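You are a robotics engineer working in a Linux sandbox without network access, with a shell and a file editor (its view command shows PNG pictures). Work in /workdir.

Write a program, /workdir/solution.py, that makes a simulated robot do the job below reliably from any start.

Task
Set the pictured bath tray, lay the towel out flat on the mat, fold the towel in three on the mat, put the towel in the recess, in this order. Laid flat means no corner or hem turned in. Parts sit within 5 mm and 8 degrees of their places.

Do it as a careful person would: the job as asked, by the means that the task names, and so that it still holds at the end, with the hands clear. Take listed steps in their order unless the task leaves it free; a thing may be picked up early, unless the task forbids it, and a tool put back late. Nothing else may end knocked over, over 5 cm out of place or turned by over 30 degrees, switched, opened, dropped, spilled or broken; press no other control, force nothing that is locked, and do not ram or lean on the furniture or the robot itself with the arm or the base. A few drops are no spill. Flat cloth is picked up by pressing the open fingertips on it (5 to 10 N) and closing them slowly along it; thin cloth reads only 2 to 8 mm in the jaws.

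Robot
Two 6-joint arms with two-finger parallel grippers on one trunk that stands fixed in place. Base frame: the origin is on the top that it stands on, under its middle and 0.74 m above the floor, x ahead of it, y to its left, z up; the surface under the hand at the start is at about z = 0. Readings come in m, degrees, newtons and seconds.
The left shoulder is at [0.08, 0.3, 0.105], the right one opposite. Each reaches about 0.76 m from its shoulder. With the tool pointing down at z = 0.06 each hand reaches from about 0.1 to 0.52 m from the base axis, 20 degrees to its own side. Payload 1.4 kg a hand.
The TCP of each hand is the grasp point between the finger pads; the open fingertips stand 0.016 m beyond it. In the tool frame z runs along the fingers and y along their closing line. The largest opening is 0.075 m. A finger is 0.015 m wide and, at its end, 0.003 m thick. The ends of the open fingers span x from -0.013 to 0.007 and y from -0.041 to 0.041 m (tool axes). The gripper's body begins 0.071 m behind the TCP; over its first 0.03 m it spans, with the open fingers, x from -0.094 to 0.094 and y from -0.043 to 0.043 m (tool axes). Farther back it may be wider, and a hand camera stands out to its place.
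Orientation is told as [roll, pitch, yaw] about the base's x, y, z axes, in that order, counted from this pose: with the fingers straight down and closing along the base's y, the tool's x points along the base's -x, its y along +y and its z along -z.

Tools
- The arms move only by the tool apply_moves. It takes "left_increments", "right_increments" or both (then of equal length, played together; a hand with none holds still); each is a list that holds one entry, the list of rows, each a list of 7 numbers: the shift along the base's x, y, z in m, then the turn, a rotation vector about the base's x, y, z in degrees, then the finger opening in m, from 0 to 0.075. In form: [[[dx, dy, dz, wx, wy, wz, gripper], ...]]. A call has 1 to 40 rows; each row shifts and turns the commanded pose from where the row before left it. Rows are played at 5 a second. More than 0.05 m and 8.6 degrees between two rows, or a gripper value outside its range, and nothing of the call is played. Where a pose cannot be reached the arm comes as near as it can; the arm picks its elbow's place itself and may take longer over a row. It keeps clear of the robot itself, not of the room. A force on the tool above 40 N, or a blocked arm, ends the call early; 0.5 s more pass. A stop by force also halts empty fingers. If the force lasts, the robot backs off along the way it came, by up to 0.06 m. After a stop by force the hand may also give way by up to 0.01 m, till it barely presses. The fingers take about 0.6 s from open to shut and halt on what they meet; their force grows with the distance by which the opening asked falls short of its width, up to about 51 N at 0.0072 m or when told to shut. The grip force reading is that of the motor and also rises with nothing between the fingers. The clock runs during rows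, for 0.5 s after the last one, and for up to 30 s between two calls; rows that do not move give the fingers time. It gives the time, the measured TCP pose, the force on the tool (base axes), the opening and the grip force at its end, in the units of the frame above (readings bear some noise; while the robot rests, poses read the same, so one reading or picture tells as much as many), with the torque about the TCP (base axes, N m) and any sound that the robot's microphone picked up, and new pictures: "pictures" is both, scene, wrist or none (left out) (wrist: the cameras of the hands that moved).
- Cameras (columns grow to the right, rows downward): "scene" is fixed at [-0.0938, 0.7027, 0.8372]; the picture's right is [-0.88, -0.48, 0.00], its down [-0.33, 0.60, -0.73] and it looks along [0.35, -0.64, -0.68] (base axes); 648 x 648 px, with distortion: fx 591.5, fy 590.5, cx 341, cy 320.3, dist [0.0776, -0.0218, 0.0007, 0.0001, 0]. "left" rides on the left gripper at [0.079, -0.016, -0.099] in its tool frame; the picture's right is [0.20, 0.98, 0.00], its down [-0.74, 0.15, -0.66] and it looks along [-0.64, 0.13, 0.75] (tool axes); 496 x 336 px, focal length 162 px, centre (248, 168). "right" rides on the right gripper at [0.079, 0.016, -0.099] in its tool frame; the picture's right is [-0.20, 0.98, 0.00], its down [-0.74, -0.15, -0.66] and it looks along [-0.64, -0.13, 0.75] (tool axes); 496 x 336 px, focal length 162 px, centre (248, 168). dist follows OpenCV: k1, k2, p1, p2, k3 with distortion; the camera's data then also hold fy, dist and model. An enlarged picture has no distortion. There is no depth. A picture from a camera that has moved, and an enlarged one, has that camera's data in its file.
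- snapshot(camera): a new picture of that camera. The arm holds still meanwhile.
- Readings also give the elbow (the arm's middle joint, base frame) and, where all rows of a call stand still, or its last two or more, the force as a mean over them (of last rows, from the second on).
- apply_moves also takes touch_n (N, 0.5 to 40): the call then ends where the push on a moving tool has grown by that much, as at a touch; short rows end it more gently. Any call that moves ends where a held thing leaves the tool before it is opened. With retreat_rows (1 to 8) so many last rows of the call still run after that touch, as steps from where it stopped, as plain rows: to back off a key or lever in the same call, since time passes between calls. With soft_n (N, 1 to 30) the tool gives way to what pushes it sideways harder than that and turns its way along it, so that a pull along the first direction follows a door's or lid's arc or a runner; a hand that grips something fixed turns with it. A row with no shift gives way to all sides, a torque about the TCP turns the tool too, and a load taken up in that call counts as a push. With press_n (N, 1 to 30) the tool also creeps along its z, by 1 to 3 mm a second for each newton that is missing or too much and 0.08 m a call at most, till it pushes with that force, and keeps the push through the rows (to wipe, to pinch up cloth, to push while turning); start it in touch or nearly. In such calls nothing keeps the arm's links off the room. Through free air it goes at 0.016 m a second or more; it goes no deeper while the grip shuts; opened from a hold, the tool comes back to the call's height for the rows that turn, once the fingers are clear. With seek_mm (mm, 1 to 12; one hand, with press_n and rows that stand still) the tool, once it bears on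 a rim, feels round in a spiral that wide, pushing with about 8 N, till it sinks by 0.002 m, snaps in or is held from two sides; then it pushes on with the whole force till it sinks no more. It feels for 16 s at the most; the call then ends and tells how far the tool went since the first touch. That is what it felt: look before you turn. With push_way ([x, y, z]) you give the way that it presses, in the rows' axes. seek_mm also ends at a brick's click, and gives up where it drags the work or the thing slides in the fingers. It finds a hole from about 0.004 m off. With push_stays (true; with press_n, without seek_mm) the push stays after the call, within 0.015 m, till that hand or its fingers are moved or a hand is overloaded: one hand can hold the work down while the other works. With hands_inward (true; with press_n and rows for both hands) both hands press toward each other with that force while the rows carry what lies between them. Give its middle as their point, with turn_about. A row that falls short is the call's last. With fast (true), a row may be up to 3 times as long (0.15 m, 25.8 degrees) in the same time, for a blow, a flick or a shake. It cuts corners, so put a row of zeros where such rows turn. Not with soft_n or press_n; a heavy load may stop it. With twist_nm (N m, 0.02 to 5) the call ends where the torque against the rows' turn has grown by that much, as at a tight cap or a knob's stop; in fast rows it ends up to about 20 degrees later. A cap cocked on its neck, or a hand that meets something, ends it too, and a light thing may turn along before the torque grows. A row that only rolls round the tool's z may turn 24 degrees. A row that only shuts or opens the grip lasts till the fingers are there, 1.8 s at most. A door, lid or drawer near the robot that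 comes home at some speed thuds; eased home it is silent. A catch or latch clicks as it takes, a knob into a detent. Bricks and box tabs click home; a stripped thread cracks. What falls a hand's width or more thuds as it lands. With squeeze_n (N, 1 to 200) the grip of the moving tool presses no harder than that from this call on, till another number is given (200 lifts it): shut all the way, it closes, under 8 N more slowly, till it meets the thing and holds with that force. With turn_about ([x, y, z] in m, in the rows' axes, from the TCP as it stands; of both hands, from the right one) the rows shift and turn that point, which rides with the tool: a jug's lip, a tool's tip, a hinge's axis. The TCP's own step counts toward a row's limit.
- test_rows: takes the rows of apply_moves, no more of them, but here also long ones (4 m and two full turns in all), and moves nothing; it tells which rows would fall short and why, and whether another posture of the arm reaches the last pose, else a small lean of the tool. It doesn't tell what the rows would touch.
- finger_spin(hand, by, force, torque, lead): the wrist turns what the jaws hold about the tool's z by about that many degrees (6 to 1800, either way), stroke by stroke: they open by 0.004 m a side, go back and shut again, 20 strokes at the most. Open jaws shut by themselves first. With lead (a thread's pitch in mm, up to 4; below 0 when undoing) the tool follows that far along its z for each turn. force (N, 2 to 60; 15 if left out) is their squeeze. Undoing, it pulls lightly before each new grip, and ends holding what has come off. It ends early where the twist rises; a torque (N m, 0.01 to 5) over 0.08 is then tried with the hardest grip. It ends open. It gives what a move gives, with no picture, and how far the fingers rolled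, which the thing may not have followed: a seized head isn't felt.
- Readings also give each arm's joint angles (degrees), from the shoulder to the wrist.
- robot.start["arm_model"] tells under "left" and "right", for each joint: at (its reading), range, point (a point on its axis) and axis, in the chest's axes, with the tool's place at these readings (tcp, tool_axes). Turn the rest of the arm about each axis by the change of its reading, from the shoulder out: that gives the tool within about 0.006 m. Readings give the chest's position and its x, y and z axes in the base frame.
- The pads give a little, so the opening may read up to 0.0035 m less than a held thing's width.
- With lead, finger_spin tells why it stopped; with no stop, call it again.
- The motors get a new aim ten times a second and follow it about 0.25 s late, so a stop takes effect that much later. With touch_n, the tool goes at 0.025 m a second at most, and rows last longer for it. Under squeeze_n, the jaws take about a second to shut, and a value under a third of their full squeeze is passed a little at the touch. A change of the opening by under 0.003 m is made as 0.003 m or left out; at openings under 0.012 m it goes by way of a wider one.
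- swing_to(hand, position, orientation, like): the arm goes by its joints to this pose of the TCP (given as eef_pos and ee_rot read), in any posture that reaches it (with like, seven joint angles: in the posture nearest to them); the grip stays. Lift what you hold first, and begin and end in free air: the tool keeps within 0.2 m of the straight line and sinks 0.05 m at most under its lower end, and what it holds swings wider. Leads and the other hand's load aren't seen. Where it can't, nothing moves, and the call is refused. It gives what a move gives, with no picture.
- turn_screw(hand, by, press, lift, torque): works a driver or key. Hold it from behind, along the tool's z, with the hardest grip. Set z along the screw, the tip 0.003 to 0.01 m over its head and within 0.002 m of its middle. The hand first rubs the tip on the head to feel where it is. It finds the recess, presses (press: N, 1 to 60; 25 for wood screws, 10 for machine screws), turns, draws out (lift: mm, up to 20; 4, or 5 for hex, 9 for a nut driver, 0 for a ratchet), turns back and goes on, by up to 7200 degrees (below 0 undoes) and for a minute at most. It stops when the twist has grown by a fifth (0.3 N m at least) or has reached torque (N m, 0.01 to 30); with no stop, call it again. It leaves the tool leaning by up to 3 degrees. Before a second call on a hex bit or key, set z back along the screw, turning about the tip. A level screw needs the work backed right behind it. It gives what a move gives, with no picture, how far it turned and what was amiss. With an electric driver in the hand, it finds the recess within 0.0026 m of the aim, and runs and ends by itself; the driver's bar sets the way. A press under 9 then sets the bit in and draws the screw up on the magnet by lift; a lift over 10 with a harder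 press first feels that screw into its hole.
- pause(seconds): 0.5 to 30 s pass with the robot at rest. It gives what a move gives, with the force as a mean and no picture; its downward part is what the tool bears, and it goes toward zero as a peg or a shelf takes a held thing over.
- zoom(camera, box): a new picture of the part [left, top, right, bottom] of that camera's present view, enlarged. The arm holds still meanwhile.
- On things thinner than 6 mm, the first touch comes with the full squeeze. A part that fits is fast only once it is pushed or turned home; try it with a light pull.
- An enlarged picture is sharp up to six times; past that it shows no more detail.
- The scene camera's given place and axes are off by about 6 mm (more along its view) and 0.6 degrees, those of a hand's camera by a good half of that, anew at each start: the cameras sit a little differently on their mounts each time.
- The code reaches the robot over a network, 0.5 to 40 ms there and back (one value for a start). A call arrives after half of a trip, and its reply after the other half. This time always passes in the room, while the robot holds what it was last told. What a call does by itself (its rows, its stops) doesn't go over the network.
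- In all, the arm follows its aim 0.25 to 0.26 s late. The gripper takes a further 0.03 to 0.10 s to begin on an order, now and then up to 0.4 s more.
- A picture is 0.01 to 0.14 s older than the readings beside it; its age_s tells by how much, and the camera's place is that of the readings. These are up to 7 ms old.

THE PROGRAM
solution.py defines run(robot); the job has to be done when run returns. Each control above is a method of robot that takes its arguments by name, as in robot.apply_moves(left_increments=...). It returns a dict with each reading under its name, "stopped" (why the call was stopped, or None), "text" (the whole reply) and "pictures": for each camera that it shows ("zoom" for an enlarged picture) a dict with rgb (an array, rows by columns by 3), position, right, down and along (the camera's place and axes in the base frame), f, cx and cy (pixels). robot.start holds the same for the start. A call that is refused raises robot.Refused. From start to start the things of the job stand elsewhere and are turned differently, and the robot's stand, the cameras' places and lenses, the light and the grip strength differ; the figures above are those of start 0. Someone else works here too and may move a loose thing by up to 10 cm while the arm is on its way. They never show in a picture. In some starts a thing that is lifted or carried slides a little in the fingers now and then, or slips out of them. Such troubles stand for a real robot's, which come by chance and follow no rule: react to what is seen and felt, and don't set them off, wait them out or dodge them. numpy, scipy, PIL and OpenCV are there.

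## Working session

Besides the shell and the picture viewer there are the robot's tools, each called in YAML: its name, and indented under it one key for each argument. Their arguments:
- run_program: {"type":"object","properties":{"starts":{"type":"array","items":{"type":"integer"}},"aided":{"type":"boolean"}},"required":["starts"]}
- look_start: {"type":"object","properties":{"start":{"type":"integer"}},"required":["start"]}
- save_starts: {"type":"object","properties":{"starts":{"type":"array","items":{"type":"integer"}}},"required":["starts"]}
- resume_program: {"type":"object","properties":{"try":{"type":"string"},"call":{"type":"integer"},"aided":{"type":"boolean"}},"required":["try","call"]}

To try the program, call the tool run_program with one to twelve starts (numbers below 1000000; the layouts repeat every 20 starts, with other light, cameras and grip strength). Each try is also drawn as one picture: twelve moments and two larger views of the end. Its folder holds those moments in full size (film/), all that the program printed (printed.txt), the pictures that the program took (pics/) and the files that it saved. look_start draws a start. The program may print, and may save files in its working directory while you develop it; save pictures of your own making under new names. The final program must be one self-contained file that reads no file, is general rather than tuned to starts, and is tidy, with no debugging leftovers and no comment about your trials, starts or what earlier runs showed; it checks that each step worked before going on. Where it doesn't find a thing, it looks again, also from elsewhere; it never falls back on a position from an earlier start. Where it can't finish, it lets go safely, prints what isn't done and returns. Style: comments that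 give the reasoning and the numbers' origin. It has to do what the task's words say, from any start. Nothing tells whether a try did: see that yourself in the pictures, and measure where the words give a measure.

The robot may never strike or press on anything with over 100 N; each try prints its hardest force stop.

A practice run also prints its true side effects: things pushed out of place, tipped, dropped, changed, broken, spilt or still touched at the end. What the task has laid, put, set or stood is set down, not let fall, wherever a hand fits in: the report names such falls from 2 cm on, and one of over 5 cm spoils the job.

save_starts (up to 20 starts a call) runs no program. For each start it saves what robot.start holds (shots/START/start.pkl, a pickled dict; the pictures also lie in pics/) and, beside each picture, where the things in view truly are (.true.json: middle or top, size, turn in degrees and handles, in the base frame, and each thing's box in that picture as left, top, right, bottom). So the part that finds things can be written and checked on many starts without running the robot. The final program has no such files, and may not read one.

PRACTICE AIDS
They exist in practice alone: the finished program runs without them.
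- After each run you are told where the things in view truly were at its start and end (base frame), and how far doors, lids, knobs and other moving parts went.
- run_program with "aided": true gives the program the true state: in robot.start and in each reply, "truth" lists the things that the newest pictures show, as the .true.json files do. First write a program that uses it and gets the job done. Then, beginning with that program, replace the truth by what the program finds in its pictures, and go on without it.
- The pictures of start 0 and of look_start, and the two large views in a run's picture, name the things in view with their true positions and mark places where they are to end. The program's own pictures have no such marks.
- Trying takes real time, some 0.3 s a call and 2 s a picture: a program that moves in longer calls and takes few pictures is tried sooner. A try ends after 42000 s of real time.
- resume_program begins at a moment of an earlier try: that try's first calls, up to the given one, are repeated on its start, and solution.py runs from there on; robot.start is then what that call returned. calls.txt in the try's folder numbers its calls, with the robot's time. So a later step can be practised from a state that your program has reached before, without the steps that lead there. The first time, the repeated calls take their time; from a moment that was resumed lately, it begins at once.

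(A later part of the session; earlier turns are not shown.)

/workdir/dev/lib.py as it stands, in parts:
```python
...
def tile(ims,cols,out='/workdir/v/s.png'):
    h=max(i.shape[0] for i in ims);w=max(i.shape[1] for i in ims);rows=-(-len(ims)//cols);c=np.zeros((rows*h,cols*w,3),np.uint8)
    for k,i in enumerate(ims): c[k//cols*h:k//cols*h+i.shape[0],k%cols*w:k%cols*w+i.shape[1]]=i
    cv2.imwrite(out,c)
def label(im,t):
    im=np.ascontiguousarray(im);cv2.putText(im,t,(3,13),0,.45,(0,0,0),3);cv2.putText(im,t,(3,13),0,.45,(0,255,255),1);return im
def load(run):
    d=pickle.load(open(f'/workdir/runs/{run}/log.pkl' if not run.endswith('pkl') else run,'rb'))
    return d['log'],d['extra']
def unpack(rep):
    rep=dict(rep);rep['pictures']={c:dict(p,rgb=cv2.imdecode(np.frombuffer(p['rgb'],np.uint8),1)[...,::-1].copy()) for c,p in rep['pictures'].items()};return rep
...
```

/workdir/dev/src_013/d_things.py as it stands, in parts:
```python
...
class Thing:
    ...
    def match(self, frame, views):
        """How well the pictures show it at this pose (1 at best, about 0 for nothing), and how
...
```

run_program:
  starts: [0,1,2,3,4,5,6,7,8,9,10,13]
  aided: true

```text
start 0: the program ran to its end; ended at 516 s after 313 calls; force stops 0; side effects: none; picture: runs/020_start0/film.png
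truly, at the start (base frame, m): bath oil bottle middle [0.486, -0.422, 0.044], turned 71.0 degrees; lotion bottle middle [0.479, -0.539, 0.044], turned 110.0 degrees; mouthwash bottle middle [0.41, -0.431, 0.044], turned 14.0 degrees; cotton bud tub middle [0.387, -0.51, 0.038], turned 107.0 degrees; tub lid middle [0.23, -0.553, 0.009], turned -86.0 degrees; soap dish middle [0.301, -0.441, 0.009], turned -3.0 degrees; soap bar middle [0.212, -0.411, 0.011], turned -128.0 degrees; towel middle [0.372, 0.429, 0.024], its own corners [[0.447, 0.475, 0.004], [0.431, 0.344, 0.003], [0.263, 0.344, 0.003], [0.409, 0.511, 0.007]], 26% lying open; mat top [0.36, 0.085, 0.0], turned -90.0 degrees; recess top [0.355, -0.186, 0.006], turned -90.0 degrees; shampoo miniature middle [0.339, -0.614, 0.039], turned -44.0 degrees; soap carton middle [0.22, -0.684, 0.01], turned -87.0 degrees; comb carton middle [0.284, -0.66, 0.009], turned -84.0 degrees; face wipes pack middle [0.23, -0.8, 0.009], turned -90.0 degrees; toothbrush carton middle [0.402, -0.702, 0.01], turned -75.0 degrees; toothbrush carton middle [0.358, -0.785, 0.01], turned -80.0 degrees
truly, at the end (base frame, m): bath oil bottle middle [0.486, -0.422, 0.044], turned 71.0 degrees; lotion bottle middle [0.479, -0.539, 0.044], turned 110.0 degrees; mouthwash bottle middle [0.41, -0.431, 0.044], turned 14.0 degrees; cotton bud tub middle [0.387, -0.51, 0.038], turned 107.0 degrees; tub lid middle [0.23, -0.553, 0.009], turned -86.0 degrees; soap dish middle [0.301, -0.441, 0.009], turned -3.0 degrees; soap bar middle [0.212, -0.411, 0.011], turned -128.0 degrees; towel middle [0.359, -0.189, 0.016], its own corners [[0.219, -0.145, 0.018], [0.215, -0.22, 0.025], [0.497, -0.23, 0.037], [0.503, -0.149, 0.016]],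 34% lying open; mat top [0.36, 0.085, 0.0], turned -90.0 degrees; recess top [0.355, -0.186, 0.006], turned -90.0 degrees; bath tray middle [0.355, -0.235, 0.012], turned -90.0 degrees; shampoo miniature middle [0.339, -0.614, 0.039], turned -44.0 degrees; bath tray leaflet middle [0.635, -0.2, 0.133], turned -90.0 degrees; light switch rocker middle [0.735, 0.2, 0.403], turned to 7.0 degrees (shut -7.0, open 7.0); comb carton middle [0.284, -0.66, 0.009], turned -84.0 degrees; face wipes pack middle [0.485, -0.632, 0.009], turned 0.0 degrees
truly, parts that move: light switch rocker turns from -7 (shut) to 7 (open) degrees: 7 at the start, 7 to 7 on the way, 7 at the end
done
516

start 1: the program ran to its end; ended at 335 s after 191 calls; force stops 0; side effects: none; picture: runs/020_start1/film.png
truly, at the start (base frame, m): bath oil bottle middle [0.354, -0.358, 0.044], turned 57.0 degrees; lotion bottle middle [0.591, -0.419, 0.044], turned -64.0 degrees; mouthwash bottle middle [0.384, -0.487, 0.044], turned 164.0 degrees; cotton bud tub middle [0.447, -0.372, 0.038], turned 171.0 degrees; tub lid middle [0.179, -0.414, 0.009], turned -162.0 degrees; soap dish middle [0.271, -0.385, 0.009], turned 175.0 degrees; soap bar middle [0.32, -0.477, 0.011], turned -73.0 degrees; towel middle [0.35, 0.502, 0.019], its own corners [[0.442, 0.561, 0.003], [0.433, 0.423, 0.003], [0.281, 0.374, 0.003], [0.317, 0.636, 0.003]], 36% lying open; recess top [0.305, -0.136, 0.006], turned -90.0 degrees; shampoo miniature middle [0.289, -0.564, 0.039], turned -44.0 degrees; comb carton middle [0.234, -0.61, 0.009], turned -84.0 degrees; soap carton middle [0.17, -0.634, 0.01], turned -87.0 degrees; toothbrush carton middle [0.352, -0.652, 0.01], turned -75.0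 degrees; face wipes pack middle [0.435, -0.582, 0.009], turned 0.0 degrees; face wipes pack middle [0.18, -0.75, 0.009], turned -90.0 degrees; toothbrush carton middle [0.308, -0.735, 0.01], turned -80.0 degrees
truly, at the end (base frame, m): bath oil bottle middle [0.354, -0.358, 0.044], turned 57.0 degrees; lotion bottle middle [0.591, -0.419, 0.044], turned -64.0 degrees; mouthwash bottle middle [0.384, -0.487, 0.044], turned 164.0 degrees; cotton bud tub middle [0.447, -0.372, 0.038], turned 171.0 degrees; tub lid middle [0.179, -0.414, 0.009], turned -162.0 degrees; soap dish middle [0.271, -0.385, 0.009], turned 175.0 degrees; soap bar middle [0.32, -0.477, 0.011], turned -73.0 degrees; towel middle [0.309, -0.136, 0.015], its own corners [[0.451, -0.092, 0.017], [0.157, -0.1, 0.016], [0.171, -0.158, 0.038], [0.45, -0.159, 0.034]], 36% lying open; mat top [0.31, 0.135, 0.0], turned -90.0 degrees; recess top [0.305, -0.136, 0.006], turned -90.0 degrees; bath tray middle [0.305, -0.185, 0.012], turned -90.0 degrees; shampoo miniature middle [0.289, -0.564, 0.039], turned -44.0 degrees; bath tray leaflet middle [0.585, -0.15, 0.133], turned -90.0 degrees; face wipes pack middle [0.435, -0.582, 0.009], turned 0.0 degrees; comb carton middle [0.234, -0.61, 0.009], turned -84.0 degrees; toothbrush carton middle [0.352, -0.652, 0.01], turned -75.0 degrees
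truly, parts that move: light switch rocker turns from -7 (shut) to 7 (open) degrees: 7 at the start, 7 to 7 on the way, 7 at the end
done
335

start 2: the program ran to its end; ended at 411 s after 249 calls; force stops 0; side effects: none; picture: runs/020_start2/film.png
truly, at the start (base frame, m): bath oil bottle middle [0.275, -0.555, 0.044], turned -115.0 degrees; lotion bottle middle [0.537, -0.455, 0.044], turned -139.0 degrees; mouthwash bottle middle [0.454, -0.454, 0.044], turned 95.0 degrees; cotton bud tub middle [0.39, -0.412, 0.038], turned -68.0 degrees; tub lid middle [0.064, -0.482, 0.009], turned 164.0 degrees; soap dish middle [0.601, -0.561, 0.009], turned -143.0 degrees; soap bar middle [0.218, -0.467, 0.011], turned -33.0 degrees; towel middle [0.402, 0.363, 0.023], its own corners [[0.483, 0.435, 0.003], [0.475, 0.297, 0.003], [0.342, 0.248, 0.003], [0.415, 0.455, 0.004]], 25% lying open; mat top [0.36, 0.085, 0.0], turned -90.0 degrees; recess top [0.355, -0.186, 0.006], turned -90.0 degrees; shampoo miniature middle [0.339, -0.614, 0.039], turned -44.0 degrees; comb carton middle [0.284, -0.66, 0.009], turned -84.0 degrees; soap carton middle [0.22, -0.684, 0.01], turned -87.0 degrees; bath tray middle [0.355, -0.235, 0.012], turned -90.0 degrees; toothbrush carton middle [0.402, -0.702, 0.01], turned -75.0 degrees; face wipes pack middle [0.485, -0.632, 0.009], turned 0.0 degrees
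truly, at the end (base frame, m): bath oil bottle middle [0.275, -0.555, 0.044], turned -115.0 degrees; lotion bottle middle [0.537, -0.455, 0.044], turned -139.0 degrees; mouthwash bottle middle [0.454, -0.454, 0.044], turned 95.0 degrees; cotton bud tub middle [0.39, -0.412, 0.038], turned -68.0 degrees; tub lid middle [0.064, -0.482, 0.009], turned 164.0 degrees; soap dish middle [0.601, -0.561, 0.009], turned -143.0 degrees; soap bar middle [0.218, -0.467, 0.011], turned -33.0 degrees; towel middle [0.355, -0.187, 0.016], its own corners [[0.494, -0.145, 0.016], [0.209, -0.15, 0.015], [0.212, -0.229, 0.028], [0.499, -0.225, 0.039]], 34% lying open; mat top [0.36, 0.085, 0.0], turned -90.0 degrees; recess top [0.355, -0.187, 0.006], turned -90.0 degrees; bath tray middle [0.355, -0.236, 0.012], turned -90.0 degrees; shampoo miniature middle [0.339, -0.614, 0.039], turned -44.0 degrees; bath tray leaflet middle [0.635, -0.2, 0.133], turned -90.0 degrees; light switch rocker middle [0.735, 0.2, 0.403], turned to 7.0 degrees (shut -7.0, open 7.0); comb carton middle [0.284, -0.66, 0.009], turned -84.0 degrees
truly, parts that move: light switch rocker turns from -7 (shut) to 7 (open) degrees: 7 at the start, 7 to 7 on the way, 7 at the end
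done
411

start 3: the program ran to its end; ended at 339 s after 191 calls; force stops 0; side effects: none; picture: runs/020_start3/film.png
truly, at the start (base frame, m): bath oil bottle middle [0.49, -0.45, 0.044], turned -169.0 degrees; lotion bottle middle [0.627, -0.465, 0.044], turned -156.0 degrees; mouthwash bottle middle [0.116, -0.522, 0.044], turned -79.0 degrees; cotton bud tub middle [0.194, -0.531, 0.038], turned 162.0 degrees; tub lid middle [0.394, -0.462, 0.009], turned 99.0 degrees; soap dish middle [0.308, -0.427, 0.009], turned -6.0 degrees; soap bar middle [0.208, -0.444, 0.011], turned 166.0 degrees; towel middle [0.345, 0.466, 0.018], its own corners [[0.457, 0.513, 0.003], [0.428, 0.39, 0.003], [0.256, 0.335, 0.003], [0.328, 0.598, 0.003]], 40% lying open; mat top [0.36, 0.085, 0.0], turned -90.0 degrees; recess top [0.355, -0.186, 0.006], turned -90.0 degrees; shampoo miniature middle [0.339, -0.614, 0.039], turned -44.0 degrees; comb carton middle [0.284, -0.66, 0.009], turned -84.0 degrees; soap carton middle [0.22, -0.684, 0.01], turned -87.0 degrees; bath tray middle [0.355, -0.235, 0.012], turned -90.0 degrees; toothbrush carton middle [0.402, -0.702, 0.01], turned -75.0 degrees; face wipes pack middle [0.485, -0.632, 0.009], turned 0.0 degrees
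truly, at the end (base frame, m): bath oil bottle middle [0.49, -0.45, 0.044], turned -169.0 degrees; lotion bottle middle [0.627, -0.465, 0.044], turned -156.0 degrees; mouthwash bottle middle [0.116, -0.522, 0.044], turned -79.0 degrees; cotton bud tub middle [0.194, -0.531, 0.038], turned 162.0 degrees; tub lid middle [0.394, -0.462, 0.009], turned 99.0 degrees; soap dish middle [0.308, -0.427, 0.009], turned -6.0 degrees; soap bar middle [0.208, -0.444, 0.011], turned 166.0 degrees; towel middle [0.361, -0.193, 0.015], its own corners [[0.216, -0.151, 0.021], [0.217, -0.217, 0.034], [0.505, -0.219, 0.031], [0.508, -0.151, 0.016]], 36% lying open; mat top [0.36, 0.085, 0.0], turned -90.0 degrees; recess top [0.355, -0.186, 0.006], turned -90.0 degrees; bath tray middle [0.355, -0.235, 0.012], turned -90.0 degrees; shampoo miniature middle [0.339, -0.614, 0.039], turned -44.0 degrees; bath tray leaflet middle [0.635, -0.2, 0.133], turned -90.0 degrees; light switch rocker middle [0.735, 0.2, 0.403], turned to 7.0 degrees (shut -7.0, open 7.0); comb carton middle [0.284, -0.66, 0.009], turned -84.0 degrees; face wipes pack middle [0.485, -0.632, 0.009], turned 0.0 degrees
truly, parts that move: light switch rocker turns from -7 (shut) to 7 (open) degrees: 7 at the start, 7 to 7 on the way, 7 at the end
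done
339

start 4: the program ran to its end; ended at 460 s after 263 calls; force stops 0; side effects: none; picture: runs/020_start4/film.png
truly, at the start (base frame, m): bath oil bottle middle [0.265, -0.532, 0.044], turned 68.0 degrees; lotion bottle middle [0.465, -0.569, 0.044], turned 18.0 degrees; mouthwash bottle middle [0.61, -0.457, 0.044], turned 179.0 degrees; cotton bud tub middle [0.494, -0.483, 0.038], turned -7.0 degrees; tub lid middle [0.342, -0.533, 0.009], turned 148.0 degrees; soap dish middle [0.34, -0.425, 0.009], turned 19.0 degrees; soap bar middle [0.24, -0.448, 0.011], turned 133.0 degrees; towel middle [0.426, 0.434, 0.016], its own corners [[0.538, 0.444, 0.003], [0.481, 0.326, 0.003], [0.316, 0.347, 0.003], [0.408, 0.581, 0.003]], 42% lying open; mat top [0.36, 0.085, 0.0], turned -90.0 degrees; recess top [0.355, -0.186, 0.006], turned -90.0 degrees; shampoo miniature middle [0.339, -0.614, 0.039], turned -44.0 degrees; comb carton middle [0.284, -0.66, 0.009], turned -84.0 degrees; soap carton middle [0.22, -0.684, 0.01], turned -87.0 degrees; bath tray middle [0.355, -0.235, 0.012], turned -90.0 degrees; toothbrush carton middle [0.402, -0.702, 0.01], turned -75.0 degrees; face wipes pack middle [0.485, -0.632, 0.009], turned 0.0 degrees
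truly, at the end (base frame, m): bath oil bottle middle [0.265, -0.532, 0.044], turned 68.0 degrees; lotion bottle middle [0.465, -0.569, 0.044], turned 18.0 degrees; mouthwash bottle middle [0.61, -0.457, 0.044], turned 179.0 degrees; cotton bud tub middle [0.494, -0.483, 0.038], turned -7.0 degrees; tub lid middle [0.342, -0.533, 0.009], turned 148.0 degrees; soap dish middle [0.34, -0.425, 0.009], turned 19.0 degrees; soap bar middle [0.24, -0.448, 0.011], turned 133.0 degrees; towel middle [0.359, -0.191, 0.015], its own corners [[0.212, -0.152, 0.015], [0.212, -0.22, 0.034], [0.505, -0.216, 0.03], [0.504, -0.149, 0.015]], 36% lying open; mat top [0.36, 0.085, 0.0], turned -90.0 degrees; recess top [0.355, -0.186, 0.006], turned -90.0 degrees; bath tray middle [0.355, -0.235, 0.012], turned -90.0 degrees; shampoo miniature middle [0.339, -0.614, 0.039], turned -44.0 degrees; bath tray leaflet middle [0.635, -0.2, 0.133], turned -90.0 degrees; light switch rocker middle [0.735, 0.2, 0.403], turned to 7.0 degrees (shut -7.0, open 7.0); comb carton middle [0.284, -0.66, 0.009], turned -84.0 degrees
truly, parts that move: light switch rocker turns from -7 (shut) to 7 (open) degrees: 7 at the start, 7 to 7 on the way, 7 at the end
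done
460

start 5: the program ran to its end; ended at 352 s after 195 calls; force stops 0; side effects: none; picture: runs/020_start5/film.png
truly, at the start (base frame, m): bath oil bottle middle [0.273, -0.487, 0.044], turned 130.0 degrees; lotion bottle middle [0.5, -0.556, 0.044], turned 78.0 degrees; mouthwash bottle middle [0.329, -0.446, 0.044], turned 24.0 degrees; cotton bud tub middle [0.297, -0.554, 0.038], turned 79.0 degrees; tub lid middle [0.166, -0.52, 0.009], turned 162.0 degrees; soap dish middle [0.422, -0.479, 0.009], turned 112.0 degrees; soap bar middle [0.24, -0.41, 0.011], turned 92.0 degrees; towel middle [0.473, 0.364, 0.024], its own corners [[0.559, 0.435, 0.003], [0.565, 0.324, 0.003], [0.464, 0.245, 0.01], [0.448, 0.457, 0.003]], 26% lying open; mat top [0.36, 0.085, 0.0], turned -90.0 degrees; recess top [0.355, -0.186, 0.006], turned -90.0 degrees; soap carton middle [0.22, -0.684, 0.01], turned -87.0 degrees; comb carton middle [0.284, -0.66, 0.009], turned -84.0 degrees; shampoo miniature middle [0.339, -0.614, 0.039], turned -44.0 degrees; face wipes pack middle [0.23, -0.8, 0.009], turned -90.0 degrees; toothbrush carton middle [0.402, -0.702, 0.01], turned -75.0 degrees; toothbrush carton middle [0.358, -0.785, 0.01], turned -80.0 degrees
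truly, at the end (base frame, m): bath oil bottle middle [0.273, -0.487, 0.044], turned 130.0 degrees; lotion bottle middle [0.5, -0.556, 0.044], turned 78.0 degrees; mouthwash bottle middle [0.329, -0.446, 0.044], turned 24.0 degrees; cotton bud tub middle [0.297, -0.554, 0.038], turned 79.0 degrees; tub lid middle [0.166, -0.52, 0.009], turned 162.0 degrees; soap dish middle [0.422, -0.479, 0.009], turned 112.0 degrees; soap bar middle [0.24, -0.41, 0.011], turned 92.0 degrees; towel middle [0.363, -0.188, 0.015], its own corners [[0.507, -0.148, 0.016], [0.211, -0.149, 0.015], [0.218, -0.219, 0.032], [0.507, -0.217, 0.032]], 36% lying open; mat top [0.36, 0.085, 0.0], turned -90.0 degrees; recess top [0.355, -0.186, 0.006], turned -90.0 degrees; bath tray middle [0.355, -0.235, 0.012], turned -90.0 degrees; shampoo miniature middle [0.339, -0.614, 0.039], turned -44.0 degrees; bath tray leaflet middle [0.635, -0.2, 0.133], turned -90.0 degrees; light switch rocker middle [0.735, 0.2, 0.403], turned to 7.0 degrees (shut -7.0, open 7.0); comb carton middle [0.284, -0.66, 0.009], turned -84.0 degrees
truly, parts that move: light switch rocker turns from -7 (shut) to 7 (open) degrees: 7 at the start, 7 to 7 on the way, 7 at the end
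done
352

start 6: the program ran to its end; ended at 356 s after 210 calls; force stops 0; side effects: none; picture: runs/020_start6/film.png
truly, at the start (base frame, m): bath oil bottle middle [0.28, -0.549, 0.044], turned -137.0 degrees; lotion bottle middle [0.644, -0.483, 0.044], turned -55.0 degrees; mouthwash bottle middle [0.104, -0.517, 0.044], turned 13.0 degrees; cotton bud tub middle [0.496, -0.438, 0.038], turned -152.0 degrees; tub lid middle [0.362, -0.542, 0.009], turned 125.0 degrees; soap dish middle [0.284, -0.425, 0.009], turned -72.0 degrees; soap bar middle [0.133, -0.581, 0.011], turned -14.0 degrees; towel middle [0.433, 0.442, 0.02], its own corners [[0.53, 0.502, 0.003], [0.497, 0.379, 0.003], [0.433, 0.298, 0.026], [0.422, 0.555, 0.003]], 31% lying open; mat top [0.36, 0.085, 0.0], turned -90.0 degrees; recess top [0.355, -0.186, 0.006], turned -90.0 degrees; shampoo miniature middle [0.339, -0.614, 0.039], turned -44.0 degrees; comb carton middle [0.284, -0.66, 0.009], turned -84.0 degrees; soap carton middle [0.22, -0.684, 0.01], turned -87.0 degrees; toothbrush carton middle [0.402, -0.702, 0.01], turned -75.0 degrees; bath tray middle [0.355, -0.235, 0.012], turned -90.0 degrees; face wipes pack middle [0.485, -0.632, 0.009], turned 0.0 degrees
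truly, at the end (base frame, m): bath oil bottle middle [0.28, -0.549, 0.044], turned -137.0 degrees; lotion bottle middle [0.644, -0.483, 0.044], turned -55.0 degrees; mouthwash bottle middle [0.104, -0.517, 0.044], turned 13.0 degrees; cotton bud tub middle [0.496, -0.438, 0.038], turned -152.0 degrees; tub lid middle [0.362, -0.542, 0.009], turned 125.0 degrees; soap dish middle [0.284, -0.425, 0.009], turned -72.0 degrees; soap bar middle [0.133, -0.581, 0.011], turned -14.0 degrees; towel middle [0.355, -0.189, 0.015], its own corners [[0.5, -0.221, 0.029], [0.498, -0.148, 0.021], [0.209, -0.143, 0.02], [0.211, -0.212, 0.029]], 36% lying open; mat top [0.36, 0.085, 0.0], turned -90.0 degrees; recess top [0.355, -0.186, 0.006], turned -90.0 degrees; bath tray middle [0.355, -0.235, 0.012], turned -90.0 degrees; shampoo miniature middle [0.339, -0.614, 0.039], turned -44.0 degrees; bath tray leaflet middle [0.635, -0.2, 0.133], turned -90.0 degrees; light switch rocker middle [0.735, 0.2, 0.403], turned to 7.0 degrees (shut -7.0, open 7.0); comb carton middle [0.284, -0.66, 0.009], turned -84.0 degrees
truly, parts that move: light switch rocker turns from -7 (shut) to 7 (open) degrees: 7 at the start, 7 to 7 on the way, 7 at the end
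done
356

start 7: the program ran to its end; ended at 410 s after 237 calls; force stops 0; side effects: none; picture: runs/020_start7/film.png
truly, at the start (base frame, m): bath oil bottle middle [0.614, -0.495, 0.044], turned -116.0 degrees; lotion bottle middle [0.507, -0.466, 0.044], turned -119.0 degrees; mouthwash bottle middle [0.435, -0.552, 0.044], turned -141.0 degrees; cotton bud tub middle [0.443, -0.446, 0.038], turned 39.0 degrees; tub lid middle [0.193, -0.412, 0.009], turned 137.0 degrees; soap dish middle [0.333, -0.47, 0.009], turned -20.0 degrees; soap bar middle [0.054, -0.497, 0.011], turned 79.0 degrees; towel middle [0.396, 0.475, 0.018], its own corners [[0.495, 0.538, 0.003], [0.487, 0.408, 0.003], [0.322, 0.353, 0.003], [0.339, 0.603, 0.003]], 39% lying open; mat top [0.36, 0.085, 0.0], turned -90.0 degrees; recess top [0.355, -0.186, 0.006], turned -90.0 degrees; shampoo miniature middle [0.339, -0.614, 0.039], turned -44.0 degrees; comb carton middle [0.284, -0.66, 0.009], turned -84.0 degrees; soap carton middle [0.22, -0.684, 0.01], turned -87.0 degrees; bath tray middle [0.355, -0.235, 0.012], turned -90.0 degrees; toothbrush carton middle [0.402, -0.702, 0.01], turned -75.0 degrees; face wipes pack middle [0.485, -0.632, 0.009], turned 0.0 degrees
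truly, at the end (base frame, m): bath oil bottle middle [0.614, -0.495, 0.044], turned -116.0 degrees; lotion bottle middle [0.507, -0.466, 0.044], turned -119.0 degrees; mouthwash bottle middle [0.435, -0.552, 0.044], turned -141.0 degrees; cotton bud tub middle [0.443, -0.446, 0.038], turned 39.0 degrees; tub lid middle [0.193, -0.412, 0.009], turned 137.0 degrees; soap dish middle [0.333, -0.47, 0.009], turned -20.0 degrees; soap bar middle [0.054, -0.497, 0.011], turned 79.0 degrees; towel middle [0.357, -0.191, 0.016], its own corners [[0.501, -0.214, 0.027], [0.505, -0.154, 0.02], [0.217, -0.144, 0.023], [0.212, -0.21, 0.03]], 36% lying open; mat top [0.36, 0.085, 0.0], turned -90.0 degrees; recess top [0.355, -0.186, 0.006], turned -90.0 degrees; bath tray middle [0.355, -0.235, 0.012], turned -90.0 degrees; shampoo miniature middle [0.339, -0.614, 0.039], turned -44.0 degrees; bath tray leaflet middle [0.635, -0.2, 0.133], turned -90.0 degrees; light switch rocker middle [0.735, 0.2, 0.403], turned to 7.0 degrees (shut -7.0, open 7.0); comb carton middle [0.284, -0.66, 0.009], turned -84.0 degrees
truly, parts that move: light switch rocker turns from -7 (shut) to 7 (open) degrees: 7 at the start, 7 to 7 on the way, 7 at the end
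done
410

start 8: the program ran to its end; ended at 349 s after 218 calls; force stops 0; side effects: none; picture: runs/020_start8/film.png
truly, at the start (base frame, m): bath oil bottle middle [0.193, -0.521, 0.044], turned -51.0 degrees; lotion bottle middle [0.48, -0.536, 0.044], turned 116.0 degrees; mouthwash bottle middle [0.284, -0.456, 0.044], turned -152.0 degrees; cotton bud tub middle [0.57, -0.47, 0.038], turned -131.0 degrees; tub lid middle [0.38, -0.482, 0.009], turned -2.0 degrees; soap dish middle [0.425, -0.414, 0.009], turned 179.0 degrees; soap bar middle [0.224, -0.44, 0.011], turned -103.0 degrees; towel middle [0.403, 0.432, 0.018], its own corners [[0.505, 0.491, 0.003], [0.483, 0.357, 0.003], [0.325, 0.304, 0.003], [0.373, 0.562, 0.004]], 36% lying open; mat top [0.36, 0.085, 0.0], turned -90.0 degrees; recess top [0.355, -0.186, 0.006], turned -90.0 degrees; shampoo miniature middle [0.339, -0.614, 0.039], turned -44.0 degrees; comb carton middle [0.284, -0.66, 0.009], turned -84.0 degrees; soap carton middle [0.22, -0.684, 0.01], turned -87.0 degrees; bath tray middle [0.355, -0.235, 0.012], turned -90.0 degrees; toothbrush carton middle [0.402, -0.702, 0.01], turned -75.0 degrees; face wipes pack middle [0.485, -0.632, 0.009], turned 0.0 degrees
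truly, at the end (base frame, m): bath oil bottle middle [0.193, -0.521, 0.044], turned -51.0 degrees; lotion bottle middle [0.48, -0.536, 0.044], turned 116.0 degrees; mouthwash bottle middle [0.284, -0.456, 0.044], turned -152.0 degrees; cotton bud tub middle [0.57, -0.47, 0.038], turned -131.0 degrees; tub lid middle [0.38, -0.482, 0.009], turned -2.0 degrees; soap dish middle [0.425, -0.414, 0.009], turned 179.0 degrees; soap bar middle [0.224, -0.44, 0.011], turned -103.0 degrees; towel middle [0.359, -0.192, 0.016], its own corners [[0.497, -0.238, 0.033], [0.509, -0.16, 0.016], [0.22, -0.145, 0.017], [0.212, -0.216, 0.031]], 35% lying open; mat top [0.36, 0.085, 0.0], turned -90.0 degrees; recess top [0.355, -0.186, 0.006], turned -90.0 degrees; bath tray middle [0.355, -0.235, 0.012], turned -90.0 degrees; shampoo miniature middle [0.339, -0.614, 0.039], turned -44.0 degrees; bath tray leaflet middle [0.635, -0.2, 0.133], turned -90.0 degrees; light switch rocker middle [0.735, 0.2, 0.403], turned to 7.0 degrees (shut -7.0, open 7.0); comb carton middle [0.284, -0.66, 0.009], turned -84.0 degrees
truly, parts that move: light switch rocker turns from -7 (shut) to 7 (open) degrees: 7 at the start, 7 to 7 on the way, 7 at the end
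done
349

start 9: the program ran to its end; ended at 157 s after 77 calls; force stops 0; side effects: none; picture: runs/020_start9/film.png
truly, at the start (base frame, m): bath oil bottle middle [0.433, -0.308, 0.044], turned -37.0 degrees; lotion bottle middle [0.212, -0.326, 0.044], turned 40.0 degrees; mouthwash bottle middle [0.556, -0.356, 0.044], turned -9.0 degrees; cotton bud tub middle [0.47, -0.418, 0.038], turned 97.0 degrees; tub lid middle [0.27, -0.412, 0.009], turned 128.0 degrees; soap dish middle [0.33, -0.327, 0.009], turned -5.0 degrees; soap bar middle [0.152, -0.485, 0.011], turned -11.0 degrees; towel middle [0.473, 0.549, 0.022], its own corners [[0.579, 0.553, 0.003], [0.5, 0.461, 0.003], [0.394, 0.44, 0.015], [0.516, 0.637, 0.003]], 26% lying open; mat top [0.36, 0.185, 0.0], turned -90.0 degrees; recess top [0.355, -0.086, 0.006], turned -90.0 degrees; shampoo miniature middle [0.339, -0.514, 0.039], turned -44.0 degrees; comb carton middle [0.284, -0.56, 0.009], turned -84.0 degrees; soap carton middle [0.22, -0.584, 0.01], turned -87.0 degrees; toothbrush carton middle [0.402, -0.602, 0.01], turned -75.0 degrees; face wipes pack middle [0.485, -0.532, 0.009], turned 0.0 degrees; toothbrush carton middle [0.358, -0.685, 0.01], turned -80.0 degrees
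truly, at the end (base frame, m): bath oil bottle middle [0.433, -0.308, 0.044], turned -37.0 degrees; lotion bottle middle [0.212, -0.326, 0.044], turned 40.0 degrees; mouthwash bottle middle [0.556, -0.356, 0.044], turned -9.0 degrees; cotton bud tub middle [0.47, -0.418, 0.038], turned 97.0 degrees; tub lid middle [0.27, -0.412, 0.009], turned 128.0 degrees; soap dish middle [0.33, -0.327, 0.009], turned -5.0 degrees; soap bar middle [0.152, -0.485, 0.011], turned -11.0 degrees; towel middle [0.241, 0.165, 0.01], its own corners [[0.189, 0.363, 0.019], [0.3, 0.15, 0.003], [0.212, -0.008, 0.022], [0.32, 0.209, 0.003]], 48% lying open; mat top [0.36, 0.185, 0.0], turned -90.0 degrees; recess top [0.354, -0.087, 0.006], turned -90.0 degrees; bath tray middle [0.355, -0.136, 0.012], turned -90.0 degrees; shampoo miniature middle [0.339, -0.514, 0.039], turned -44.0 degrees; comb carton middle [0.284, -0.56, 0.009], turned -84.0 degrees; soap carton middle [0.22, -0.584, 0.01], turned -87.0 degrees; face wipes pack middle [0.485, -0.532, 0.009], turned 0.0 degrees; toothbrush carton middle [0.402, -0.602, 0.01], turned -75.0 degrees
truly, parts that move: light switch rocker turns from -7 (shut) to 7 (open) degrees: 7 at the start, 7 to 7 on the way, 7 at the end
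0, in look
    raise Trouble("the towel was not found")
<run_path>.Trouble: the towel was not found

156

start 10: the program ran to its end; ended at 307 s after 188 calls; force stops 0; side effects: none; picture: runs/020_start10/film.png
truly, at the start (base frame, m): bath oil bottle middle [0.466, -0.536, 0.044], turned -151.0 degrees; lotion bottle middle [0.286, -0.406, 0.044], turned 89.0 degrees; mouthwash bottle middle [0.415, -0.42, 0.044], turned -81.0 degrees; cotton bud tub middle [0.389, -0.515, 0.038], turned -40.0 degrees; tub lid middle [0.303, -0.473, 0.009], turned -128.0 degrees; soap dish middle [0.551, -0.483, 0.009], turned 53.0 degrees; soap bar middle [0.213, -0.479, 0.011], turned -152.0 degrees; towel middle [0.353, 0.34, 0.023], its own corners [[0.427, 0.411, 0.003], [0.426, 0.273, 0.003], [0.291, 0.228, 0.003], [0.326, 0.461, 0.015]], 24% lying open; mat top [0.36, 0.085, 0.0], turned -90.0 degrees; recess top [0.355, -0.186, 0.006], turned -90.0 degrees; shampoo miniature middle [0.339, -0.614, 0.039], turned -44.0 degrees; soap carton middle [0.22, -0.684, 0.01], turned -87.0 degrees; comb carton middle [0.284, -0.66, 0.009], turned -84.0 degrees; face wipes pack middle [0.23, -0.8, 0.009], turned -90.0 degrees; toothbrush carton middle [0.402, -0.702, 0.01], turned -75.0 degrees; bath tray middle [0.355, -0.235, 0.012], turned -90.0 degrees
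truly, at the end (base frame, m): bath oil bottle middle [0.466, -0.536, 0.044], turned -151.0 degrees; lotion bottle middle [0.286, -0.406, 0.044], turned 89.0 degrees; mouthwash bottle middle [0.415, -0.42, 0.044], turned -81.0 degrees; cotton bud tub middle [0.389, -0.515, 0.038], turned -40.0 degrees; tub lid middle [0.303, -0.473, 0.009], turned -128.0 degrees; soap dish middle [0.551, -0.483, 0.009], turned 53.0 degrees; soap bar middle [0.213, -0.479, 0.011], turned -152.0 degrees; towel middle [0.359, -0.192, 0.016], its own corners [[0.219, -0.145, 0.019], [0.213, -0.221, 0.029], [0.498, -0.227, 0.031], [0.506, -0.156, 0.022]], 35% lying open; mat top [0.36, 0.085, 0.0], turned -90.0 degrees; recess top [0.355, -0.186, 0.006], turned -90.0 degrees; bath tray middle [0.355, -0.235, 0.012], turned -90.0 degrees; shampoo miniature middle [0.339, -0.614, 0.039], turned -44.0 degrees; bath tray leaflet middle [0.635, -0.2, 0.133], turned -90.0 degrees; light switch rocker middle [0.735, 0.2, 0.403], turned to 7.0 degrees (shut -7.0, open 7.0); comb carton middle [0.284, -0.66, 0.009], turned -84.0 degrees
truly, parts that move: light switch rocker turns from -7 (shut) to 7 (open) degrees: 7 at the start, 7 to 7 on the way, 7 at the end
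done
307

start 13: the program ran to its end; ended at 303 s after 185 calls; force stops 0; side effects: none; picture: runs/020_start13/film.png
truly, at the start (base frame, m): bath oil bottle middle [0.151, -0.457, 0.044], turned -1.0 degrees; lotion bottle middle [0.215, -0.405, 0.044], turned -113.0 degrees; mouthwash bottle middle [0.476, -0.475, 0.044], turned 136.0 degrees; cotton bud tub middle [0.368, -0.55, 0.038], turned -122.0 degrees; tub lid middle [0.334, -0.425, 0.009], turned -38.0 degrees; soap dish middle [0.237, -0.511, 0.009], turned -62.0 degrees; soap bar middle [0.046, -0.482, 0.011], turned 42.0 degrees; towel middle [0.402, 0.356, 0.022], its own corners [[0.504, 0.371, 0.003], [0.442, 0.258, 0.003], [0.282, 0.285, 0.003], [0.452, 0.429, 0.009]], 26% lying open; mat top [0.31, 0.085, 0.0], turned -90.0 degrees; recess top [0.305, -0.186, 0.006], turned -90.0 degrees; shampoo miniature middle [0.289, -0.614, 0.039], turned -44.0 degrees; comb carton middle [0.234, -0.66, 0.009], turned -84.0 degrees; soap carton middle [0.17, -0.684, 0.01], turned -87.0 degrees; toothbrush carton middle [0.352, -0.702, 0.01], turned -75.0 degrees; face wipes pack middle [0.18, -0.8, 0.009], turned -90.0 degrees; face wipes pack middle [0.435, -0.632, 0.009], turned 0.0 degrees
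truly, at the end (base frame, m): lotion bottle middle [0.215, -0.405, 0.044], turned -113.0 degrees; mouthwash bottle middle [0.476, -0.475, 0.044], turned 136.0 degrees; cotton bud tub middle [0.368, -0.55, 0.038], turned -122.0 degrees; tub lid middle [0.334, -0.425, 0.009], turned -38.0 degrees; soap dish middle [0.237, -0.511, 0.009], turned -62.0 degrees; soap bar middle [0.046, -0.482, 0.011], turned 42.0 degrees; towel middle [0.309, -0.185, 0.016], its own corners [[0.446, -0.144, 0.019], [0.159, -0.146, 0.017], [0.172, -0.225, 0.027], [0.454, -0.22, 0.03]], 33% lying open; recess top [0.305, -0.186, 0.006], turned -90.0 degrees; bath tray middle [0.305, -0.235, 0.012], turned -90.0 degrees; bath tray leaflet middle [0.585, -0.2, 0.133], turned -90.0 degrees; light switch rocker middle [0.685, 0.2, 0.403], turned to 7.0 degrees (shut -7.0, open 7.0); shampoo miniature middle [0.289, -0.614, 0.039], turned -44.0 degrees; face wipes pack middle [0.435, -0.632, 0.009], turned 0.0 degrees; comb carton middle [0.234, -0.66, 0.009], turned -84.0 degrees
truly, parts that move: light switch rocker turns from -7 (shut) to 7 (open) degrees: 7 at the start, 7 to 7 on the way, 7 at the end
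done
302
```

```bash
cd /workdir/dev; python3 t57.py 020 0 1 2 3 4 5 6 7 8 9 10 13; tail -25 ../runs/020_start9/notes.txt | cut -c1-220
```

```text
## 0: <22: 0.25/0.26 154x221 b35 @373,408,-25> <46: 0.71/0.74 289x276 b17 @434,84,-30> LAY-1(s221F h145 r16) <72: 0.90/0.91 278x308 b3 @299,78,3> TOW1 <98: 0.92/0.93 292x295 b3 @380,75,-5> TOW-1 <121: 0.97/0.98 297x295 b4 @347,79,0> LAY-1(s216T h145 r16) <149: 0.97/0.98 294x306 b5 @306,74,-2> TOW1 <176: 0.96/0.97 297x294 b9 @368,88,-5> LAY-1(s216T h145 r16) <204: 0.96/0.96 291x305 b3 @299,80,2> TOW1 <231: 0.98/0.99 296x296 b2 @360,73,-1> FLAT@398 FOLD1 w[196 207] w[197 208] w[197 2] <263: 0.67/0.68 202x300 b2 @322,76,-2> FOLD-1 w[111 103] w[098 093] <290: 0.34/0.36 103x301 b3 @366,74,-3> FOLDED@476 carry <313: 0.32/0.34 295x103 b3 @352,-189,-1>
## 1: <22: 0.35/0.36 193x249 b38 @331,522,13> !fingers have no hold on towel! <35: 0.36/0.37 194x253 b16 @333,517,10> <57: 0.63/0.65 297x278 b18 @379,158,-35> LAY-1(s199T h145 r172) <87: 0.92/0.92 292x303 b4 @254,148,5> TOW1 <114: 0.98/0.98 300x300 b4 @311,125,4> FLAT@210 FOLD1 w[191 188] <140: 0.64/0.64 194x304 b3 @266,125,0> FOLD-1 w[102 102] w[097 093] <166: 0.36/0.37 109x303 b3 @294,126,1> FOLDED@291 carry <191: 0.34/0.36 300x106 b6 @303,-131,2>
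## 2: <25: 0.23/0.25 136x223 b34 @405,349,-2> <45: 0.39/0.41 198x300 b58 @425,89,-6> LAY-1(s308F h145 r172) <79: 0.46/0.49 198x388 b18 @253,95,13> LAY1(s23F h16 r148) <108: 0.97/0.98 300x302 b2 @367,73,1> TOW-1 <128: 0.96/0.97 295x298 b2 @337,75,-5> TOW1 <158: 0.97/0.98 291x297 b5 @371,63,3> FLAT@281 FOLD1 w[209 207] w[208 207] w[208 205] w[208 202] <196: 0.68/0.68 205x301 b3 @333,60,3> FOLD-1 w[1   105] w[1   098] <223: 0.34/0.36 104x305 b8 @375,59,2> FOLDED@366 carry <249: 0.32/0.34 298x101 b5 @353,-184,1>
## 3: <22: 0.39/0.4 200x267 b40 @341,455,-10> <42: 0.82/0.83 288x297 b17 @409,96,-24> !fingers have no hold on towel! <63: 0.82/0.83 293x289 b20 @404,90,-24> LAY1(s215F h145 r148) <97: 0.96/0.98 294x297 b3 @370,63,4> TOW-1 <116: 0.99/1.0 296x299 b2 @345,59,-2> FLAT@218 FOLD1 w[192 195] <140: 0.64/0.66 195x300 b3 @309,56,0> FOLD-1 w[101 104] w[096 099] <168: 0.34/0.37 104x300 b4 @340,55,3> FOLDED@298 carry <191: 0.33/0.36 293x103 b4 @346,-200,-1>
## 4: <22: 0.41/0.42 241x231 b20 @408,426,-43> <43: 0.66/0.66 308x266 b27 @434,110,-32> !fingers have no hold on towel! <62: 0.66/0.65 308x262 b20 @427,113,-35> LAY1(s173F h13 r16) <93: 0.85/0.84 299x277 b4 @390,80,5> TOW-1 <114: 0.87/0.86 298x290 b4 @330,56,-8> TOW1 <137: 0.93/0.92 297x296 b4 @380,34,-3> LAY-1(s2T h145 r16) <164: 0.92/0.92 288x314 b3 @315,82,2> TOW1 <188: 1.01/1.0 303x300 b6 @359,76,1> FLAT@344 FOLD1 w[191 195] <212: 0.65/0.66 198x300 b4 @323,74,2> FOLD-1 w[09  099] w[089 09] <239: 0.33/0.36 102x302 b3 @354,76,1> FOLDED@416 carry <263: 0.33/0.36 297x104 b5 @365,-192,-1>
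## 5: <25: 0.24/0.26 149x208 b20 @489,350,4> <47: 0.42/0.43 176x296 b21 @439,67,40> !fingers have no hold on towel! <67: 0.43/0.44 175x294 b12 @432,73,42> LAY1(s212F h13 r148) <99: 0.94/0.95 297x298 b5 @376,74,-2> TOW-1 <118: 0.99/1.0 297x298 b4 @351,76,-1> FLAT@234 FOLD1 w[191 195] <145: 0.65/0.65 193x305 b4 @313,73,-2> FOLD-1 w[104 102] w[098 099] <171: 0.35/0.36 105x301 b5 @341,72,-3> FOLDED@309 carry <195: 0.32/0.36 301x101 b5 @359,-194,0>
## 6: <22: 0.29/0.31 139x250 b19 @434,431,-9> <42: 0.36/0.38 155x356 b184 @442,119,19> LAY1(s195F h145 r172) <79: 0.89/0.91 286x295 b6 @394,96,2> TOW-1 !fingers have no hold on towel! <104: 0.89/0.91 288x292 b3 @393,96,1> TOW-1 <126: 0.97/0.98 291x301 b2 @342,73,-2> FLAT@236 FOLD1 w[186 192] <153: 0.64/0.66 195x301 b4 @306,75,0> FOLD-1 w[094 103] w[093 1] <182: 0.34/0.36 104x300 b3 @343,76,2> FOLDED@310 carry <210: 0.33/0.36 296x105 b4 @358,-184,0>
## 7: <22: 0.38/0.39 209x251 b26 @380,479,2> !fingers have no hold on towel! <35: 0.42/0.43 216x270 b24 @378,470,3> <62: 0.90/0.92 304x294 b8 @425,109,-31> LAY-1(s201T h145 r16) <88: 0.84/0.85 262x308 b3 @306,78,-1> TOW1 <109: 0.98/0.98 304x297 b8 @353,83,2> TOW1 <136: 0.99/1.0 299x300 b4 @382,75,2> TOW-1 <157: 1.00/0.98 298x298 b3 @348,78,0> FLAT@284 FOLD1 w[191 194] <183: 0.64/0.67 192x302 b6 @309,81,-1> FOLD-1 w[106 104] w[102 1] <210: 0.35/0.37 105x301 b4 @341,81,0> FOLDED@363 carry <237: 0.33/0.36 296x105 b7 @357,-192,-2>
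## 8: <22: 0.35/0.36 197x253 b38 @398,441,7> <48: 0.70/0.72 281x291 b37 @454,97,-33> LAY-1(s228T h145 r172) <75: 0.94/0.94 299x299 b5 @304,65,-7> LAY1(s227T h16 r148) <111: 0.95/0.96 296x297 b3 @361,73,-1> TOW-1 <137: 0.98/0.98 295x297 b2 @344,75,0> FLAT@238 FOLD1 w[199 195] <163: 0.67/0.67 201x304 b5 @310,71,0> FOLD-1 w[11 1] w[098 099] <190: 0.35/0.35 108x302 b3 @350,71,-2> FOLDED@303 carry <218: 0.34/0.35 297x107 b2 @357,-189,-1>
## 9: <22: 0.25/0.26 148x230 b8 @486,519,-24> <48: 0.33/0.38 142x347 b46 @470,189,27> LAY-1(s301F h145 r172) !left arm has no clear way! !left arm has no clear way! !left arm has no clear way! !left arm has no clear way! !left arm has no clear way! !left arm has no clear way! !left arm has no clear way! !left arm has no clear way! !left arm has no clear way!
## 10: <25: 0.21/0.24 131x234 b25 @364,338,-5> <50: 0.75/0.77 285x288 b42 @422,92,-23> LAY-1(s211T h145 r16) <79: 0.94/0.95 291x300 b3 @309,89,0> TOW1 <105: 0.97/0.98 295x298 b6 @362,73,0> FLAT@184 FOLD1 w[197 203] <133: 0.67/0.68 201x300 b3 @331,71,2> FOLD-1 w[108 115] w[098 096] <163: 0.34/0.36 109x299 b2 @374,73,1> FOLDED@265 carry <188: 0.34/0.35 296x108 b4 @354,-195,-2>
## 13: <25: 0.23/0.26 151x215 b31 @407,336,-34> <52: 0.70/0.73 257x298 b4 @401,53,-22> !fingers have no hold on towel! <77: 0.73/0.75 263x299 b4 @397,49,-22> LAY-1(s197T h145 r16) <105: 0.98/0.98 297x301 b4 @293,86,-3> FLAT@192 FOLD1 w[197 199] <128: 0.67/0.67 199x305 b3 @255,85,-2> FOLD-1 w[101 104] w[095 093] <157: 0.34/0.35 100x304 b4 @294,86,-2> FOLDED@261 carry <185: 0.32/0.33 298x102 b7 @306,-185,0>
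[61 130s] span 0.301 False -1 0.172 hang 0.145
[64 134s] PEEK hang
[70 144s] down l: tip[207. 318.   5.] F[-1.8, -0.7, 5.4] w0.0077 r: tip[213.  18.   8.] F[0.8, -0.8, 5.0] w0.0047
[71 146s] released l: tip[213. 317.   2.] F[0.5, 0.0, 6.0] w0.0387 r: tip[215.  24.   5.] F[3.4, 3.6, 2.9] w0.0385
[77 156s] TROUBLE the left arm has no clear way
[77 156s] TROUBLE the left arm has no clear way
[77 156s] TROUBLE the left arm has no clear way
[77 156s] TROUBLE the left arm has no clear way
[77 156s] TROUBLE the left arm has no clear way
[77 156s] TROUBLE the left arm has no clear way
[77 156s] TROUBLE the left arm has no clear way
[77 156s] TROUBLE the left arm has no clear way
[77 156s] TROUBLE the left arm has no clear way
[77 156s] Traceback (most recent call last):
  File "solution.py", line 2900, in run
    TowelHandler(rig).work();print('done')
    ~~~~~~~~~~~~~~~~~~~~~~^^
  File "solution.py", line 2775, in work
    outline = self.spread()
  File "solution.py", line 2588, in spread
    outline = self.look()
  File "solution.py", line 2240, in look
    raise Trouble("the towel was not found")
<run_path>.Trouble: the towel was not found
```

```bash
cd /workdir/dev; cat > t73.py <<'E'
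from lib import *
import re
# per start: the flat, first fold, folded and final zooms
ims=[]
for s in sys.argv[2:]:
    log,_=load(f'{sys.argv[1]}_start{s}');N=[re.match(r'\[(\d+) \d+s\] (.*)',l) for l in open(f'../runs/{sys.argv[1]}_start{s}/notes.txt')];N=[(int(m[1]),m[2]) for m in N if m]
    i=max(i for i,(k,x) in enumerate(N) if x=='FLAT');K=[N[i][0]]+[k for k,x in N[i:] if x.startswith('TOWEL ') and 'size' in x]
    for j in [K[0],K[1],K[2],K[-1]]:
        p=list(unpack(log[j][2])['pictures'].values())[0];im=p['rgb'][...,::-1];im=cv2.resize(im,None,fx=300/im.shape[0],fy=300/im.shape[0],interpolation=cv2.INTER_AREA);ims.append(label(im,f'{s}:{j}'))
tile(ims,4)
E
python3 t73.py 020 0 1 2 3 4 5
```

```text
(no output)
```

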